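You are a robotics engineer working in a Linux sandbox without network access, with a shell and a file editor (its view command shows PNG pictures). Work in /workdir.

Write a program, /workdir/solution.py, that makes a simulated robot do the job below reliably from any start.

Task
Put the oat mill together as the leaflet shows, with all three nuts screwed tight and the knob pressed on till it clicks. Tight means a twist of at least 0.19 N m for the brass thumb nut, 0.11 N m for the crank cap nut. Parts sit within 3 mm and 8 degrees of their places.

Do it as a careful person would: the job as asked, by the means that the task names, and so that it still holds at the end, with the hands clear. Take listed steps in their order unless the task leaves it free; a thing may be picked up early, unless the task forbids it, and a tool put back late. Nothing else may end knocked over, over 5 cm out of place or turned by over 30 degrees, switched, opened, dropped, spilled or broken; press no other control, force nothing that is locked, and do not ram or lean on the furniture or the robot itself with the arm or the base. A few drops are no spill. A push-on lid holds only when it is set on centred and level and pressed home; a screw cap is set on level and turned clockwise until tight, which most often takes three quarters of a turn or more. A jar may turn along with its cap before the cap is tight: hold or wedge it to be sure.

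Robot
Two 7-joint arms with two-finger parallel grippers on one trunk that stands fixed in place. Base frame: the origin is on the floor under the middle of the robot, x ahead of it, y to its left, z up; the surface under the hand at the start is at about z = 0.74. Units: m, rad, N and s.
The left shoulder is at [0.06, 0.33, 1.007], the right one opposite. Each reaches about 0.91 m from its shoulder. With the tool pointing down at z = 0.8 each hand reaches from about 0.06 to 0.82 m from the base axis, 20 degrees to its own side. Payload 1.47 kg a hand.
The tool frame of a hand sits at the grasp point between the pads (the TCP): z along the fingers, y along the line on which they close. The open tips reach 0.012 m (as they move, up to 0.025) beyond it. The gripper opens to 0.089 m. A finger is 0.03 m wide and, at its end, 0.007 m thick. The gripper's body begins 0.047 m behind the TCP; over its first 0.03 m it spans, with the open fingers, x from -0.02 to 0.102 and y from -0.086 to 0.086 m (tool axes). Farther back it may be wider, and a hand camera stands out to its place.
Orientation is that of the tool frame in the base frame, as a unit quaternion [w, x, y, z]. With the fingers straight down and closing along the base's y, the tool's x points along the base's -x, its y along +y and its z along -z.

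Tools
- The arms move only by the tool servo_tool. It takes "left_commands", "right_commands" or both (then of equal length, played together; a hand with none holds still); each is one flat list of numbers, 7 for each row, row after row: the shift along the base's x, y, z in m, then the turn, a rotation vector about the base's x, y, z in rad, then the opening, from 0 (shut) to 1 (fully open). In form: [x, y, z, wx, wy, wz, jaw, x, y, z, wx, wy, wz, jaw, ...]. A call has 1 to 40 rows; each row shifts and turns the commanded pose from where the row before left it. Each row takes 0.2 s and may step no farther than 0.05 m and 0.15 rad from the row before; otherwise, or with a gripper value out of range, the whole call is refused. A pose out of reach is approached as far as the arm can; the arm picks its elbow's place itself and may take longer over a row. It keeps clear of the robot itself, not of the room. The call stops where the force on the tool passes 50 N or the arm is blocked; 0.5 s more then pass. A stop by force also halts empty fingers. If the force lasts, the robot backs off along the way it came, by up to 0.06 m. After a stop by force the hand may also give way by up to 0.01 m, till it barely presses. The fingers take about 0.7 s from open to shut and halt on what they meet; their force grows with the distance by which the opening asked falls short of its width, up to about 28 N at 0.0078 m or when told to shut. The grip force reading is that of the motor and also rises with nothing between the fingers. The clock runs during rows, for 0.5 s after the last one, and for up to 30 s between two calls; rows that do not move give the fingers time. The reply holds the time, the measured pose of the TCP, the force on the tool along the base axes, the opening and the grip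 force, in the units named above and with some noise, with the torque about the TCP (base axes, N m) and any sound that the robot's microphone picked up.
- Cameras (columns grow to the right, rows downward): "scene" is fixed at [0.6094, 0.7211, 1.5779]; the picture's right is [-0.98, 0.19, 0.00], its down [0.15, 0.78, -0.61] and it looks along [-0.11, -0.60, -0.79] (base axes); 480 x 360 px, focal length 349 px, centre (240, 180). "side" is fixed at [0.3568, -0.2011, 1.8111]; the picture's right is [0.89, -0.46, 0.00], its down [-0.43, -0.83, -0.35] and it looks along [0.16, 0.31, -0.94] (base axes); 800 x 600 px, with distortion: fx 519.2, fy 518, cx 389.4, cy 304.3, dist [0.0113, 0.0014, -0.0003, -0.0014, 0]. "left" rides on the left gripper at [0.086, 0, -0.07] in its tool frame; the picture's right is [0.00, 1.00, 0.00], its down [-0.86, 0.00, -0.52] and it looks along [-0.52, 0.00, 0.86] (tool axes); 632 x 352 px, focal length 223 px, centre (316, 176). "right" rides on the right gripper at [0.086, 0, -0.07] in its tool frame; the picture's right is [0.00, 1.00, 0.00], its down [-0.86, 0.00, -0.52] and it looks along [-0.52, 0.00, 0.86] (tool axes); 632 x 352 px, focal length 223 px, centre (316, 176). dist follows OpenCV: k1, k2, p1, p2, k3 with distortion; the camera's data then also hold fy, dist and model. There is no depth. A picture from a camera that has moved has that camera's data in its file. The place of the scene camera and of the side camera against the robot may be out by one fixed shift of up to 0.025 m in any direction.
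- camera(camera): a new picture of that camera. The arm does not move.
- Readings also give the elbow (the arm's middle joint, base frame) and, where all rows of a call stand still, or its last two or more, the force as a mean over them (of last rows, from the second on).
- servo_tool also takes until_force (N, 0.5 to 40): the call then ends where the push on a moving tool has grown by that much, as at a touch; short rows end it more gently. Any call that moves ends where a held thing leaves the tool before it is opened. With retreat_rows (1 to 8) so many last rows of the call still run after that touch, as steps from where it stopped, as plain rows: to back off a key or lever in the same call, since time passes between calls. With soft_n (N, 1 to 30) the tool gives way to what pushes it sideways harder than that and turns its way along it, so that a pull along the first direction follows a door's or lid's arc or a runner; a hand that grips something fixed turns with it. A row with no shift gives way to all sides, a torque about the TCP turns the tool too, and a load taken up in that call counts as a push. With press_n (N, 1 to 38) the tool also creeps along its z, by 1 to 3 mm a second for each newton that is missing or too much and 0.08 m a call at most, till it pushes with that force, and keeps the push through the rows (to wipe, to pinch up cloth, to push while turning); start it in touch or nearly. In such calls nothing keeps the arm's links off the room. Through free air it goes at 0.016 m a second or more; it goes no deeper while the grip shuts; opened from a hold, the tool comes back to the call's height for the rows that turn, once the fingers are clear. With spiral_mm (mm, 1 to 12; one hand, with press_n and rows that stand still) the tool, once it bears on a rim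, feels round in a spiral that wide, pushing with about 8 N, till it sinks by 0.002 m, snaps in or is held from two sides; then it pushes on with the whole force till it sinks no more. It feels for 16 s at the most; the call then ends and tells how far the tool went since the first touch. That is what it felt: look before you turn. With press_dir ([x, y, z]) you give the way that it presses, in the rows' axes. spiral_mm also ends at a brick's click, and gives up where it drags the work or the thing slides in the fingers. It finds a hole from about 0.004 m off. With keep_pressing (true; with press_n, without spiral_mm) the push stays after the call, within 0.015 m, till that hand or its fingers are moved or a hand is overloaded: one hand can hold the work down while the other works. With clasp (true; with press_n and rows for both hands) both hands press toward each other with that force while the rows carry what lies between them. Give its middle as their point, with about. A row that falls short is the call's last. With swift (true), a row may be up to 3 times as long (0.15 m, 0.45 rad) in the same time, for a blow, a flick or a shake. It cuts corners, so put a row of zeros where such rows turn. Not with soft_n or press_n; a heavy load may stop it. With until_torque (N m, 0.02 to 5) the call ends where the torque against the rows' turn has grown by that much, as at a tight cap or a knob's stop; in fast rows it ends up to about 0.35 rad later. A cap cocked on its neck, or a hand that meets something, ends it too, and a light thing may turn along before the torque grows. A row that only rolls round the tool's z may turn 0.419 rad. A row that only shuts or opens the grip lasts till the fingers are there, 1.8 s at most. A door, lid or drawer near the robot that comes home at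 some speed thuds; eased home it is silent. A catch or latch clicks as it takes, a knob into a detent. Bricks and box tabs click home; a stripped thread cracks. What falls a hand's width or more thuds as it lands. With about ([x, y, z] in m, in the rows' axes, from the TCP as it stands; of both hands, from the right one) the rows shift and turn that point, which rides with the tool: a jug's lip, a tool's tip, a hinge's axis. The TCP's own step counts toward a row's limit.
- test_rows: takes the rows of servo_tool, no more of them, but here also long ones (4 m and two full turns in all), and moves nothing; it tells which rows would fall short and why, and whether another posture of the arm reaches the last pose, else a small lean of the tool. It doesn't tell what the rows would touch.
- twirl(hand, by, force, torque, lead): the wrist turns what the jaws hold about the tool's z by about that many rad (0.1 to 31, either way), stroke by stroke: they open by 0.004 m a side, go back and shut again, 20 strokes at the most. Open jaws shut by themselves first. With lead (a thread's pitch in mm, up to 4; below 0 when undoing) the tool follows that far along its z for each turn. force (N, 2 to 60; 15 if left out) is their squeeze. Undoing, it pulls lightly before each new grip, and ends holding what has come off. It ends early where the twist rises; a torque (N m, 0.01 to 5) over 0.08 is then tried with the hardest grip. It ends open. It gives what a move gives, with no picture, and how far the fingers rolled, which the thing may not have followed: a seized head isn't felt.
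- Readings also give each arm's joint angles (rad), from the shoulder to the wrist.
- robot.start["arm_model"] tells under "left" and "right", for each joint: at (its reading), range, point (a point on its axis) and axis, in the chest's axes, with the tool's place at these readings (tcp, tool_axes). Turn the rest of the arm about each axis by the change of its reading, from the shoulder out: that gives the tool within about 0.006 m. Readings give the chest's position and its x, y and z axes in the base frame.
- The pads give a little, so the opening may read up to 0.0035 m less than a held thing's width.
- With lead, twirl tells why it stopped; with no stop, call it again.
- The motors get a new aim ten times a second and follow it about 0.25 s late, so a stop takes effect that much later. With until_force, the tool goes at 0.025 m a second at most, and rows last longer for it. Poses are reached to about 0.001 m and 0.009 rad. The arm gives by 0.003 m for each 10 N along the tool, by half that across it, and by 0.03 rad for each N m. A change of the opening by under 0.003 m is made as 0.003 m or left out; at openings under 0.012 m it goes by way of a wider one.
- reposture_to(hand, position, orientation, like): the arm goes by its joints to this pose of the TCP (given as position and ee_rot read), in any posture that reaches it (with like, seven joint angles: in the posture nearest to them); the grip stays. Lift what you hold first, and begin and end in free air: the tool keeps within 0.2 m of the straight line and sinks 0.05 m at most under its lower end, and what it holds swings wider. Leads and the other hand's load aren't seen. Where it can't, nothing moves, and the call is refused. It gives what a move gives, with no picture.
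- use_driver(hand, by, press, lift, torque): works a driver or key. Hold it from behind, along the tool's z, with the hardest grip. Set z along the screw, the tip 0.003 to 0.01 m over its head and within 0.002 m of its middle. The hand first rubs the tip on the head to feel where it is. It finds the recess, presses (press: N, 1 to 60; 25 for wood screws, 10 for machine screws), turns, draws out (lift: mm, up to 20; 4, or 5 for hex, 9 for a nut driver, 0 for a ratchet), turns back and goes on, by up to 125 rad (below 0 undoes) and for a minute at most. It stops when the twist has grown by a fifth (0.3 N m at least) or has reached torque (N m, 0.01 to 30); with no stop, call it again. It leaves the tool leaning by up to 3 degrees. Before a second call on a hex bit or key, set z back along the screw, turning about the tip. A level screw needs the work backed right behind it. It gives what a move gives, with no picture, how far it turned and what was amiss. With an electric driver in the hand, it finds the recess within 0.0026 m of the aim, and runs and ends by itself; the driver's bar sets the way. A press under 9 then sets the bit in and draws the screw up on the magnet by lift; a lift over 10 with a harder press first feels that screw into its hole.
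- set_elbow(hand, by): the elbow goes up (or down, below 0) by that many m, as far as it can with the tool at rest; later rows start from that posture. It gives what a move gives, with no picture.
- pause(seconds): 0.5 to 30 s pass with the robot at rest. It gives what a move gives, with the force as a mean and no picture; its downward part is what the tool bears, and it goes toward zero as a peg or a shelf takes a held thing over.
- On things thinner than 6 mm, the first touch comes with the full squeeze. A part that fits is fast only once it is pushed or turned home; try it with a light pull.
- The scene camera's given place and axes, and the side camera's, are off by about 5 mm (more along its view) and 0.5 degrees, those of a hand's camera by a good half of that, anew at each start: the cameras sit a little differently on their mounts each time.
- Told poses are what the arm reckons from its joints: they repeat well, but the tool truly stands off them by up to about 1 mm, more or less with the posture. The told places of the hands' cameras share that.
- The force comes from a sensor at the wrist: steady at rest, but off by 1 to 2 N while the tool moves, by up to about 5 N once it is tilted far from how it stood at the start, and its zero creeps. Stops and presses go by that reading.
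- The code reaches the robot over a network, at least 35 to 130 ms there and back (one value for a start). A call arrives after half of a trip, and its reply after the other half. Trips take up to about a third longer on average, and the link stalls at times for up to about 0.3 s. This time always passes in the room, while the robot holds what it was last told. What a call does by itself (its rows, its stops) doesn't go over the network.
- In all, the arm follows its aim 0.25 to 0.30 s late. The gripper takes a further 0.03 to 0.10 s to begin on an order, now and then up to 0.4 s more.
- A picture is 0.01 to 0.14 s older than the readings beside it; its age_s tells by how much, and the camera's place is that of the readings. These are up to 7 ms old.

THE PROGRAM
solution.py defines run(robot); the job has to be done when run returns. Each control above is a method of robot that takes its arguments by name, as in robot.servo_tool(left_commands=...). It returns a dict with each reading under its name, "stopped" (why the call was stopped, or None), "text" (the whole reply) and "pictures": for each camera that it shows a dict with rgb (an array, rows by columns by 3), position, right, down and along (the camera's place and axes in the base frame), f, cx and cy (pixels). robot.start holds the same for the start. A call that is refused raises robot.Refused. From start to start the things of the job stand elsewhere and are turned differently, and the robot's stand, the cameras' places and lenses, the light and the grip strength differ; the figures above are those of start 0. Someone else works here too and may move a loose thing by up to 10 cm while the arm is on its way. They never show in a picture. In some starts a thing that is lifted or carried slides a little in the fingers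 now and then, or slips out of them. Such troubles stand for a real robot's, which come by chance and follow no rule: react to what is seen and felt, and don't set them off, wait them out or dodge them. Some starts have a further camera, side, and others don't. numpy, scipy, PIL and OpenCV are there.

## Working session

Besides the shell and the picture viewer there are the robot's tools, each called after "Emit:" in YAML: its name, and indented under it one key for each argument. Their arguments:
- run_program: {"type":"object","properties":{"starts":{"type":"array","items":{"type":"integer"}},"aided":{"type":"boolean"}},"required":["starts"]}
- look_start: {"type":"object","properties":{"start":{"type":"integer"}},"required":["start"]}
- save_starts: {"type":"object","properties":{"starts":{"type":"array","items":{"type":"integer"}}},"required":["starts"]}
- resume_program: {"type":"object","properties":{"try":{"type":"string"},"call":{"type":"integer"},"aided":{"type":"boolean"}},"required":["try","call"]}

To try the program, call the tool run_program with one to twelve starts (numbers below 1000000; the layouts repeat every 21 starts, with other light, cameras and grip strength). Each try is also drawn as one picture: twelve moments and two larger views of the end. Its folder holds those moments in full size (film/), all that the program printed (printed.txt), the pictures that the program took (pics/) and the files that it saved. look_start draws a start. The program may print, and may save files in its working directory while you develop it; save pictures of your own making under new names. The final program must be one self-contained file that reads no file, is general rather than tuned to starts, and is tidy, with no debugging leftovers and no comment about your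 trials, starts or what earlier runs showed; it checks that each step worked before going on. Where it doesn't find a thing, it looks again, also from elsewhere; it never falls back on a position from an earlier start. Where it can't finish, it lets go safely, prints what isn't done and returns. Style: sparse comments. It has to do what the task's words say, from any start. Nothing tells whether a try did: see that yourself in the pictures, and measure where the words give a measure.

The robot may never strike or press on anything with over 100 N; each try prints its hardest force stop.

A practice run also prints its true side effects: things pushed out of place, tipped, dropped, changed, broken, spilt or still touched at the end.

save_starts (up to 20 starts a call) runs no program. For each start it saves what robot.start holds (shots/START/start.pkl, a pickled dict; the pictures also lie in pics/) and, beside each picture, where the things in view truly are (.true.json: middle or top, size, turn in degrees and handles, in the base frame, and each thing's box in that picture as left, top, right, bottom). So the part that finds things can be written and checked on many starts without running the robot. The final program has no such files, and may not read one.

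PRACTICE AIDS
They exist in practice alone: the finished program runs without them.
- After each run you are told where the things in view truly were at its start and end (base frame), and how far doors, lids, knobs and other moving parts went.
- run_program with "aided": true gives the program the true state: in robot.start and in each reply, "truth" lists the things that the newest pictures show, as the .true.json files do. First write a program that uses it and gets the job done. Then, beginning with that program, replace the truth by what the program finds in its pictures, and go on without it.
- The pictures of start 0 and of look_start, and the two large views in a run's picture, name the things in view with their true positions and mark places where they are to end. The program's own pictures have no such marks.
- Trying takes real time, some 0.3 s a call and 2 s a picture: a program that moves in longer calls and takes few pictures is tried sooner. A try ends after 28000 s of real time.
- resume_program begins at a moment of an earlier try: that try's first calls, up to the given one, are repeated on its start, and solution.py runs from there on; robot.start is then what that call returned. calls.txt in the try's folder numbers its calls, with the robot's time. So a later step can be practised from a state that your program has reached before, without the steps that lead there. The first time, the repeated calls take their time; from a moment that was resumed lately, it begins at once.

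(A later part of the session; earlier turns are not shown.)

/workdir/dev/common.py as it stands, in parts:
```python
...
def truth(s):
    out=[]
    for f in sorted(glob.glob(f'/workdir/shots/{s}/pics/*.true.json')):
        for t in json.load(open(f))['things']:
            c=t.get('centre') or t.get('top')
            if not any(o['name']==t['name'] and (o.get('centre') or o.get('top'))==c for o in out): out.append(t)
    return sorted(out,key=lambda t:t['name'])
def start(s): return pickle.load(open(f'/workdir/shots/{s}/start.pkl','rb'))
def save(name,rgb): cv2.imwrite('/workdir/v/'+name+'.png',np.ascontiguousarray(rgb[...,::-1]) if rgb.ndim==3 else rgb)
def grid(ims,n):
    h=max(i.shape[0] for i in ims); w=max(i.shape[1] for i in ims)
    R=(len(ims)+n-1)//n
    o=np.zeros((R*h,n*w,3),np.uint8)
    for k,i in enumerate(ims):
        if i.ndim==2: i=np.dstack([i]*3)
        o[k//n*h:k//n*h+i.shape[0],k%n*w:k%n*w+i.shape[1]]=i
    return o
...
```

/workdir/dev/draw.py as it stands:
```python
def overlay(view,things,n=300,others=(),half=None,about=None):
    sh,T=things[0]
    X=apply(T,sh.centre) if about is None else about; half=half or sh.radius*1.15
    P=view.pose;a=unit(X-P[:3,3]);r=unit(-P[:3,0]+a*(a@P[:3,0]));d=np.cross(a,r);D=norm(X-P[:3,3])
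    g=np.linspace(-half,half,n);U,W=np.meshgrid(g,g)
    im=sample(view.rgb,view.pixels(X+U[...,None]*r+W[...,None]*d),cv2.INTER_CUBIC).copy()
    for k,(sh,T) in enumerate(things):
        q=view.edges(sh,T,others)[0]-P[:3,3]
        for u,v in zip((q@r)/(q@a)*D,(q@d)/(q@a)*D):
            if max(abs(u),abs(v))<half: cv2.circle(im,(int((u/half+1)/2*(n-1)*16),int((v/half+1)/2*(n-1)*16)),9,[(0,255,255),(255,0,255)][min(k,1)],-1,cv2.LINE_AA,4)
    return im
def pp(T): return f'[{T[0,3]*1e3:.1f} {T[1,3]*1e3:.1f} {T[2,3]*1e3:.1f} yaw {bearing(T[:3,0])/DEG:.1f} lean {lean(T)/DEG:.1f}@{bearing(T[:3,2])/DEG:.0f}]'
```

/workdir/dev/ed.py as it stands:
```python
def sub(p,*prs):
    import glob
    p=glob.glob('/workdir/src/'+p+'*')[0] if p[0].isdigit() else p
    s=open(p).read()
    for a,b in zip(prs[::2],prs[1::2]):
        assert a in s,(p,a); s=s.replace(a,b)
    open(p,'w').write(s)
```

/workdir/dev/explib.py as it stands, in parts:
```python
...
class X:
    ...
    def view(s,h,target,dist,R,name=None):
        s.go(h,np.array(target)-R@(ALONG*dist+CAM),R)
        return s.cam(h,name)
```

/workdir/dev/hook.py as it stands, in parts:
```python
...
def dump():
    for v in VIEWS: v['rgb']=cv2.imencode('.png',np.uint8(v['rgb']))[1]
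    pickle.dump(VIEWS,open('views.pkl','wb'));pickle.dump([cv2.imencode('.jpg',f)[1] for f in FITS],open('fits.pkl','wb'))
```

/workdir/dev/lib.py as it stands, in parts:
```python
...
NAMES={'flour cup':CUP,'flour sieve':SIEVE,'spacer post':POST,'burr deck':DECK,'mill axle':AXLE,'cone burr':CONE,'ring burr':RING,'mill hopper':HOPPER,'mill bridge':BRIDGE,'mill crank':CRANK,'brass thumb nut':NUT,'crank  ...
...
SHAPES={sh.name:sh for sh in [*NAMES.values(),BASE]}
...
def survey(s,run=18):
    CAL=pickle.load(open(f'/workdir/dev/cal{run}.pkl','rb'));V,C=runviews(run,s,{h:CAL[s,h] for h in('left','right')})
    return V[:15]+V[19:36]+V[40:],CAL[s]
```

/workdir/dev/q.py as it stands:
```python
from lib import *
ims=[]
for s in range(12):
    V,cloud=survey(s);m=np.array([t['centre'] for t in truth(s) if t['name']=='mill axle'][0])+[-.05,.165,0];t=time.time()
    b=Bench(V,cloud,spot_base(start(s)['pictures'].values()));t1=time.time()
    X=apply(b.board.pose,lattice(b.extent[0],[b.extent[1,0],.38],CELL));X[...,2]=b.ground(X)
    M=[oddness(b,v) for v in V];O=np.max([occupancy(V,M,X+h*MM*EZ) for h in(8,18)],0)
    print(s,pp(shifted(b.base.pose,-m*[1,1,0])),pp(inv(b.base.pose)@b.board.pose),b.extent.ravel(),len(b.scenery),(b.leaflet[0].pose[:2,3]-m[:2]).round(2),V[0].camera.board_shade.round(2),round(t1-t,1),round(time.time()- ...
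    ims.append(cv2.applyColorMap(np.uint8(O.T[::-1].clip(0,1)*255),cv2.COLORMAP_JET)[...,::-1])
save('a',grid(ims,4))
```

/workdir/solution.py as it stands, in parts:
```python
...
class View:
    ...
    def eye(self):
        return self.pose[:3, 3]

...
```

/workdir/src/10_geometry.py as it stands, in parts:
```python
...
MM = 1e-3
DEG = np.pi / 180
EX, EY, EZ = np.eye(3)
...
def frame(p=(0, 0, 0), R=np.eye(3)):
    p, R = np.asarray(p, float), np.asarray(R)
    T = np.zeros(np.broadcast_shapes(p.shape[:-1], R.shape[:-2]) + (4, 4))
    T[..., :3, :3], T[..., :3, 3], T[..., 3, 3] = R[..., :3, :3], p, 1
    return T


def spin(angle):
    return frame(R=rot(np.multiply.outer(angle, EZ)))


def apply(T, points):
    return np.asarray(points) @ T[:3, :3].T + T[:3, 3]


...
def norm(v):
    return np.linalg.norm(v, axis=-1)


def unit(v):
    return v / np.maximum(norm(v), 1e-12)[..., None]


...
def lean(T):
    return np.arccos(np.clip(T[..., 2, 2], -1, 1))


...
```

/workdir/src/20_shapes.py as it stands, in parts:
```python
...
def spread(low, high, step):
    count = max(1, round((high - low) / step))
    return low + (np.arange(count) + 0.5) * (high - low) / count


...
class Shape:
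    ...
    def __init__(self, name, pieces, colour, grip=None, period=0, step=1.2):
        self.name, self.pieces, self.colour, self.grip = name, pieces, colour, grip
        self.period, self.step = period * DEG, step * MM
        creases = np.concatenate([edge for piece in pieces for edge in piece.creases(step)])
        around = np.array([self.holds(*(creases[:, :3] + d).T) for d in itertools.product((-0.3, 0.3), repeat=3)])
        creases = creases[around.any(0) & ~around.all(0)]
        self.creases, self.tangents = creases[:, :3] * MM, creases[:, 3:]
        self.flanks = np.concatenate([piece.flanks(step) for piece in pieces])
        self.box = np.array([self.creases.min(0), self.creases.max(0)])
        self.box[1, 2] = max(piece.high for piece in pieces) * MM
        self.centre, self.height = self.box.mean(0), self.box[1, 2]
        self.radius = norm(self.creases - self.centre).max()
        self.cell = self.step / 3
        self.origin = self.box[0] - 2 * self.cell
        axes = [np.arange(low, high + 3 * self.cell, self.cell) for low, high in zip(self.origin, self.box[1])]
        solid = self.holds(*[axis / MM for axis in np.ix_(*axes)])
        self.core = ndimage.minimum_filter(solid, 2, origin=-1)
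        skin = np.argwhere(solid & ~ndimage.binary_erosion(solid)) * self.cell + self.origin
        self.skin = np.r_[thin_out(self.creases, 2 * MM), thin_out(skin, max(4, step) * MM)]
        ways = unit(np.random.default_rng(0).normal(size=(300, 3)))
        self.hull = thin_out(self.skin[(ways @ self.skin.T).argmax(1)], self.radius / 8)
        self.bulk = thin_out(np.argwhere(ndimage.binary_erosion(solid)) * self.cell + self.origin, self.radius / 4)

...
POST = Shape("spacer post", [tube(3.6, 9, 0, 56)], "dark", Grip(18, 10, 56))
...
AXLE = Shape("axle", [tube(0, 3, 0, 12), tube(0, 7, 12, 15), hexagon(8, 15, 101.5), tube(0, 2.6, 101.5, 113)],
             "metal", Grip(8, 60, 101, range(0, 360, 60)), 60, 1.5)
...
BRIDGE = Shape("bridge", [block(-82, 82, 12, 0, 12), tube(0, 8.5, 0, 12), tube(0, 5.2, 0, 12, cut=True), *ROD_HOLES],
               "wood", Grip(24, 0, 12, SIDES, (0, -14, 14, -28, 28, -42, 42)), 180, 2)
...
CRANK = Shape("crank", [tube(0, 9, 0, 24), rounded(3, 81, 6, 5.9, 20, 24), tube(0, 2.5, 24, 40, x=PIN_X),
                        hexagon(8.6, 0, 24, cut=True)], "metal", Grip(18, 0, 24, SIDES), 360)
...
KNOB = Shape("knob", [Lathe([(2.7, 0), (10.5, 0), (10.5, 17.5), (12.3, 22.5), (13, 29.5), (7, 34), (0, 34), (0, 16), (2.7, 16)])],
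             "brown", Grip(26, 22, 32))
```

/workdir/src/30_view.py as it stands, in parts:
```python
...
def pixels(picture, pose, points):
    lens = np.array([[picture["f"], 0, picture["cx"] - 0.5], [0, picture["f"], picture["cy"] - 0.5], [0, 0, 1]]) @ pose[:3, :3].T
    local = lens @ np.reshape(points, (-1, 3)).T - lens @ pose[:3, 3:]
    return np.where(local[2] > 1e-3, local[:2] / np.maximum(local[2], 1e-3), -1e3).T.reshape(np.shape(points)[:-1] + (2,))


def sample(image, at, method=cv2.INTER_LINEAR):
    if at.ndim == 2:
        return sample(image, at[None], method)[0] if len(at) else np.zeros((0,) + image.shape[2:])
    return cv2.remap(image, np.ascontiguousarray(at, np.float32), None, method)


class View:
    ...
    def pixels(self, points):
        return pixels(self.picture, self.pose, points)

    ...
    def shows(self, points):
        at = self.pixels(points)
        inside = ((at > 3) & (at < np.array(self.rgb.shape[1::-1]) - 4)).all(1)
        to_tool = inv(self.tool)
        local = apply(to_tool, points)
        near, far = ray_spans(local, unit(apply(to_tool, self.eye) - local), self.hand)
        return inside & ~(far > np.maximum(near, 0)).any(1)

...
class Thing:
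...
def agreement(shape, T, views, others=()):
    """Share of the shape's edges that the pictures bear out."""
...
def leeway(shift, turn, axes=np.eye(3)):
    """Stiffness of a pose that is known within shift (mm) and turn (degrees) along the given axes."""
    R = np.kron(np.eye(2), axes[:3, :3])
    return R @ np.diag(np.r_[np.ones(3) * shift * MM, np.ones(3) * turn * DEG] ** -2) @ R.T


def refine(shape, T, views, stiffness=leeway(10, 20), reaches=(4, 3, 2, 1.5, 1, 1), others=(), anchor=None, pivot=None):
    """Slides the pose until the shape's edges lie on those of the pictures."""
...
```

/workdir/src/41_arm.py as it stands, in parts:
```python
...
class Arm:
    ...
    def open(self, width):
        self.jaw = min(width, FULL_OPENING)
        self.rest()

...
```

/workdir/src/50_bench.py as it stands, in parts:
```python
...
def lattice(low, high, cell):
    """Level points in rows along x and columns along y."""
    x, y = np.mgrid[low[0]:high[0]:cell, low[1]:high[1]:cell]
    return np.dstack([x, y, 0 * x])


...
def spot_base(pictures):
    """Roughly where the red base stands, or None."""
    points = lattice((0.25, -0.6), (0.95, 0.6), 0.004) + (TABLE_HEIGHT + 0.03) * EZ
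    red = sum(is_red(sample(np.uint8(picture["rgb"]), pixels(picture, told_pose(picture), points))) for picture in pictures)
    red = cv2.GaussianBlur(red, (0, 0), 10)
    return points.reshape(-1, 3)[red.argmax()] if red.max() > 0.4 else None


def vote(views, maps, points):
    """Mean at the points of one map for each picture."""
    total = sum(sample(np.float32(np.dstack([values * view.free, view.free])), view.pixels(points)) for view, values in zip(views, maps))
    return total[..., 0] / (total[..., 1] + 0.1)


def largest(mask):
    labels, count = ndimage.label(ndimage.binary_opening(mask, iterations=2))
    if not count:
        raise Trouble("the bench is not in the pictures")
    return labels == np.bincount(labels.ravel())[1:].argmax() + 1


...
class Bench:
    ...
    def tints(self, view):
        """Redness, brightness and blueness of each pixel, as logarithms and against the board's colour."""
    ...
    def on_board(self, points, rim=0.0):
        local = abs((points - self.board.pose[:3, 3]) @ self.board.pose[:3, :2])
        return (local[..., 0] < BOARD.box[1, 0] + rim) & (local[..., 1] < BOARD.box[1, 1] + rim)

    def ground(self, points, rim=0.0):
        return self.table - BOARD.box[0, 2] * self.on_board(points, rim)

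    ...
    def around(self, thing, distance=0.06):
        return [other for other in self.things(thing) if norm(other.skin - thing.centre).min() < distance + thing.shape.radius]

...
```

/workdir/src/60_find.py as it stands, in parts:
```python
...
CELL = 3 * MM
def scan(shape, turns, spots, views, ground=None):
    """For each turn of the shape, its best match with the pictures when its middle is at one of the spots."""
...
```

```bash
cd /workdir/dev && python - <<'EOF'
from ed import sub
sub('50','''        green = [(tint[..., 0] < -0.06) & (tint[..., 2] < 0.12) for tint in map(self.tints, views)]
        top = local[largest(vote(views, green, apply(self.board.pose, local)) > 0.5)]''','''        points = apply(self.board.pose, local)
        green = vote(views, [self.tints(view) @ [1, 0, 0.6] < -0.03 for view in views], points) > 0.5
        top = local[largest(green | self.on_board(points, 0.01))]''')
EOF
python q.py
```

```text
0 [0.2 -0.4 748.7 yaw -89.8 lean 0.0@-123] [-0.3 -44.8 0.3 yaw -0.1 lean 0.0@-164] [-0.56  -0.205  0.635  0.56 ] 2352 [ 0.17 -0.01] [ 0.04  5.53 -0.15] 7.6 3.0
1 [-0.1 -0.1 748.6 yaw -90.0 lean 0.0@-121] [-0.4 -45.1 0.1 yaw 0.0 lean 0.0@21] [-0.565 -0.205  0.635  0.56 ] 2352 [0.18 0.01] [ 0.02  5.54 -0.17] 7.0 3.0
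2 [0.5 -0.2 749.4 yaw -90.0 lean 0.0@-27] [-0.1 -45.1 -0.3 yaw 0.0 lean 0.0@-9] [-0.565 -0.205  0.635  0.56 ] 2352 [ 0.14 -0.  ] [ 0.05  5.52 -0.15] 7.3 3.0
3 [0.2 0.2 747.9 yaw -90.0 lean 0.0@112] [0.3 -45.1 0.4 yaw -0.0 lean 0.0@159] [-0.565 -0.205  0.635  0.565] 4002 [0.18 0.03] [ 0.06  5.34 -0.17] 6.9 2.9
4 [0.6 0.1 749.3 yaw -90.0 lean 0.0@129] [-0.3 -44.9 0.1 yaw 0.1 lean 0.0@-2] [-0.565 -0.205  0.635  0.56 ] 2352 [ 0.16 -0.02] [ 0.    5.57 -0.1 ] 6.6 2.8
5 [0.6 -0.6 749.2 yaw -89.9 lean 0.0@163] [0.1 -45.3 -0.1 yaw 0.0 lean 0.0@-162] [-0.56  -0.215  0.635  0.56 ] 2352 [0.16 0.01] [ 0.    5.57 -0.07] 6.7 2.9
6 [-0.3 0.3 749.1 yaw -89.8 lean 0.0@67] [-0.1 -45.1 -0.2 yaw -0.1 lean 0.0@26] [-0.565 -0.205  0.635  0.56 ] 4002 [0.16 0.02] [ 0.04  5.53 -0.15] 6.9 2.9
7 [0.8 0.0 748.7 yaw -90.0 lean 0.0@-96] [-0.5 -45.0 0.1 yaw -0.1 lean 0.0@-110] [-0.565 -0.205  0.635  0.565] 2352 [ 0.14 -0.01] [ 0.02  5.51 -0.13] 6.8 2.8
8 [0.1 0.2 749.0 yaw -90.1 lean 0.0@-154] [-0.1 -45.0 -0.0 yaw 0.0 lean 0.0@88] [-0.565 -0.205  0.635  0.56 ] 2352 [ 0.17 -0.02] [ 0.06  5.38 -0.15] 6.5 2.7
9 [-0.1 -0.5 748.7 yaw -90.0 lean 0.0@96] [-0.1 -45.1 0.0 yaw 0.0 lean 0.0@94] [-0.56  -0.205  0.635  0.56 ] 4002 [0.17 0.  ] [ 0.07  5.5  -0.13] 7.2 3.1
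10 [-0.7 1.3 748.9 yaw -89.9 lean 0.0@-40] [0.0 -45.2 0.2 yaw -0.0 lean 0.0@14] [-0.565 -0.205  0.63   0.56 ] 4002 [0.19 0.01] [ 0.05  5.5  -0.11] 6.8 2.9
11 [0.1 -0.1 748.9 yaw -90.0 lean 0.0@-100] [-0.6 -44.9 -0.1 yaw 0.0 lean 0.0@-0] [-0.565 -0.205  0.63   0.56 ] 4002 [0.19 0.04] [ 0.08  5.45 -0.17] 7.6 3.1
```

View /workdir/v/a.png

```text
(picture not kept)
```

```bash
cd /workdir/dev && cat >> ../src/60_find.py <<'EOF'


@functools.lru_cache(None)
def attitudes(shape):
    """Turns in which the shape may rest: those that leave it about upright, and all the others."""
    step = min(0.35, 7 * MM / shape.radius)
    if shape.long:
        rolls, pitches = np.arange(-180, 180, 22.5) * DEG, (0, 14 * DEG) if shape is CRANK else (0,)
        angles = itertools.product(spread(0, shape.period, 0.7 * step), pitches, rolls)
    else:
        tilts = np.array([0, 87]) * DEG if shape is AXLE else np.linspace(0, np.pi, 1 + 2 * round(np.pi / 2 / step))
        angles = [(yaw, tilt, 0) for tilt in tilts for yaw in spread(0, 2 * np.pi, step / (np.sin(tilt) + 1e-6))]
    turns = Rotation.from_euler("ZYX", list(angles)).as_matrix()
    turns = turns[lean(turns) < (91 if shape in REVERSIBLE else 181) * DEG]
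    return turns[lean(turns) < 32 * DEG], turns[lean(turns) >= 32 * DEG]


def best_views(views, point, count):
    """The nearest pictures of the point, from different sides."""
    views = [view for view in views if view.shows(point + 0.012 * np.r_[np.eye(3), -np.eye(3)]).all()]
    ways = np.array([view.eye - point for view in views]).reshape(-1, 3)
    costs, chosen = norm(ways), []
    for _ in range(min(count, len(views))):
        k = costs.argmin()
        chosen.append(views[k])
        costs *= 1 + np.exp(-(norm(unit(ways) - unit(ways[k])) / 0.3) ** 2)
        costs[k] = np.inf
    return chosen


def best_spin(shape, T, views, others=()):
    """The pose turned about the part's own axis so that its lugs or flats match best."""
    if shape.long or not shape.period:
        return T
    return max(T @ spin(np.arange(0, shape.period, 4 * DEG)), key=lambda option: agreement(shape, option, views, others))


def match(bench, shape, turns, spots, views):
    """The best fit of the shape in one of the turns near the spots, and how well its edges agree."""
    middle = spots.mean(0)
    views = best_views(views, middle, 10)
    others = bench.around(Thing(shape, frame(middle)), 0.08)
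    fits = []
    for _, T in sorted(scan(shape, turns, spots, views[:4], bench.ground), key=lambda entry: -entry[0])[:3]:
        T = refine(shape, T, views, leeway((6, 6, 2), 10), (3, 2, 1.5, 1), others)
        fits.append((agreement(shape, T, views, others), T))
    T = best_spin(shape, max(fits, key=lambda entry: entry[0])[1], views, others)
    T = refine(shape, T, views, leeway(2, 5), (1.5, 1), others)
    return agreement(shape, T, views, others), T
EOF
python - <<'EOF'
from ed import sub
sub('20','''        self.radius = norm''','''        self.long = self.box[1, 0] > 2 * self.box[1, 1]
        self.radius = norm''')
open('/workdir/src/20_shapes.py','a').write('REVERSIBLE = (POST, BRIDGE)\n')
EOF
cat >> lib.py <<'EOF'
def pmap(f,xs):
    import multiprocessing as mp
    cv2.setNumThreads(1)
    with mp.get_context('fork').Pool(2) as p: return p.map(f,xs,1)
EOF
sed -i '1i import os;os.environ["OPENBLAS_NUM_THREADS"]="1"' common.py
cat > q.py <<'EOF'
from lib import *
def job(s):
    V,cloud=survey(s);b=Bench(V,cloud,spot_base(start(s)['pictures'].values()));out=[]
    X=apply(b.board.pose,lattice(b.extent[0]+.02,[.55,.17],CELL));X[...,2]=b.ground(X)+.012;TI={id(v):b.tints(v) for v in V}
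    br=cv2.GaussianBlur(vote(V,[(t[...,0]>.2)&(t[...,1]<-.7)&(t[...,2]<-.05)&(t[...,2]>-.45) for t in TI.values()],X),(0,0),3)
    L=[(NAMES[t['name']],np.array(t['centre']),t['tilt']) for t in truth(s) if t['name'] in NAMES]+[(KNOB,X.reshape(-1,3)[br.argmax()],85)]
    for sh,c,tilt in L:
        t=time.time();spots=lattice(c-.01,c+.011,CELL).reshape(-1,3)+c[2]*EZ
        sc,T=match(b,sh,attitudes(sh)[int(tilt>35)],spots,V);vs=best_views(V,c,8);P=apply(T,sh.bulk)
        col=np.median(np.concatenate([sample(TI[id(v)],v.pixels(P[v.shows(P)])) for v in vs]),0)
        out.append((s,sh.name,sc,T,norm(apply(T,sh.centre)-c)*1e3,lean(T)/DEG-tilt,col,time.time()-t,overlay(vs[0],[(sh,T)],110)))
    return out
R=sum(pmap(job,range(12)),[]);pickle.dump(R,open('true18.pkl','wb'))
for n in SHAPES:
    r=[x for x in R if x[1]==n]
    if r: print(n,'score',np.percentile([x[2] for x in r],[0,15,50,100]).round(2),'err',np.percentile([x[4] for x in r],[50,100]).round(1),'tilt',np.percentile([abs(x[5]) for x in r],[50,100]).round(1),'col',np.mean([x[6] for x in r],0).round(2),np.std([x[6] for x in r],0).round(2),'t',np.mean([x[7] for x in r]).round(1),[len(a) for a in attitudes(SHAPES[n])])
save('a',grid([x[8] for x in R],17))
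EOF
timeout 570 python q.py
```

```text
flour cup score [0.46 0.48 0.52 0.55] err [1.5 3. ] tilt [0.4 3.7] col [ 0.05 -0.21 -0.07] [0.02 0.05 0.02] t 0.3 [21, 242]
flour sieve score [0.44 0.47 0.49 0.55] err [1.4 2. ] tilt [0.8 3.5] col [ 0.02 -0.48  0.04] [0.03 0.06 0.04] t 0.3 [21, 177]
spacer post score [0.52 0.65 0.69 0.76] err [1.1 2.2] tilt [0.5 2.8] col [ 0.07 -1.22 -0.05] [0.06 0.13 0.05] t 0.3 [18, 113]
burr deck score [0.45 0.47 0.48 0.52] err [0.7 1.3] tilt [0.4 0.8] col [ 0.12 -0.16 -0.22] [0.03 0.05 0.02] t 2.1 [168, 728]
axle score [0.39 0.41 0.42 0.48] err [0.5 1.6] tilt [0.1 0.4] col [ 0.08 -0.22 -0.11] [0.02 0.02 0.02] t 0.4 [1, 51]
cone burr score [0.38 0.39 0.42 0.5 ] err [0.9 2.5] tilt [ 0.9 10.3] col [ 0.02 -0.11  0.  ] [0.02 0.05 0.02] t 0.5 [8, 86]
ring burr score [0.5  0.53 0.56 0.61] err [1.5 2. ] tilt [0.6 3.1] col [ 0.05 -0.96  0.02] [0.05 0.14 0.04] t 1.4 [18, 218]
hopper score [0.25 0.28 0.33 0.43] err [1.1 2.3] tilt [0.2 0.5] col [-0.   -0.15 -0.  ] [0.03 0.07 0.03] t 0.5 [19, 303]
bridge score [0.55 0.6  0.65 0.71] err [0.8 1.4] tilt [0.6 3. ] col [ 0.14 -0.19 -0.23] [0.02 0.03 0.02] t 0.9 [159, 318]
crank score [0.35 0.38 0.41 0.44] err [1.5 2.3] tilt [0.6 1.7] col [ 0.03 -0.37  0.02] [0.03 0.07 0.03] t 4.0 [378, 1638]
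thumb nut score [0.41 0.56 0.63 0.69] err [0.7 6. ] tilt [ 3.  40.5] col [ 0.24 -0.54 -0.81] [0.04 0.15 0.13] t 0.2 [8, 86]
cap nut score [0.8  0.8  0.82 0.83] err [2.1 2.9] tilt [3.4 6.4] col [ 0.09 -1.09 -0.02] [0.03 0.07 0.03] t 0.1 [8, 86]
knob score [0.19 0.51 0.55 0.66] err [ 3.1 11.2] tilt [0.6 1.4] col [ 0.35 -0.88 -0.23] [0.1  0.1  0.06] t 0.5 [8, 86]
```

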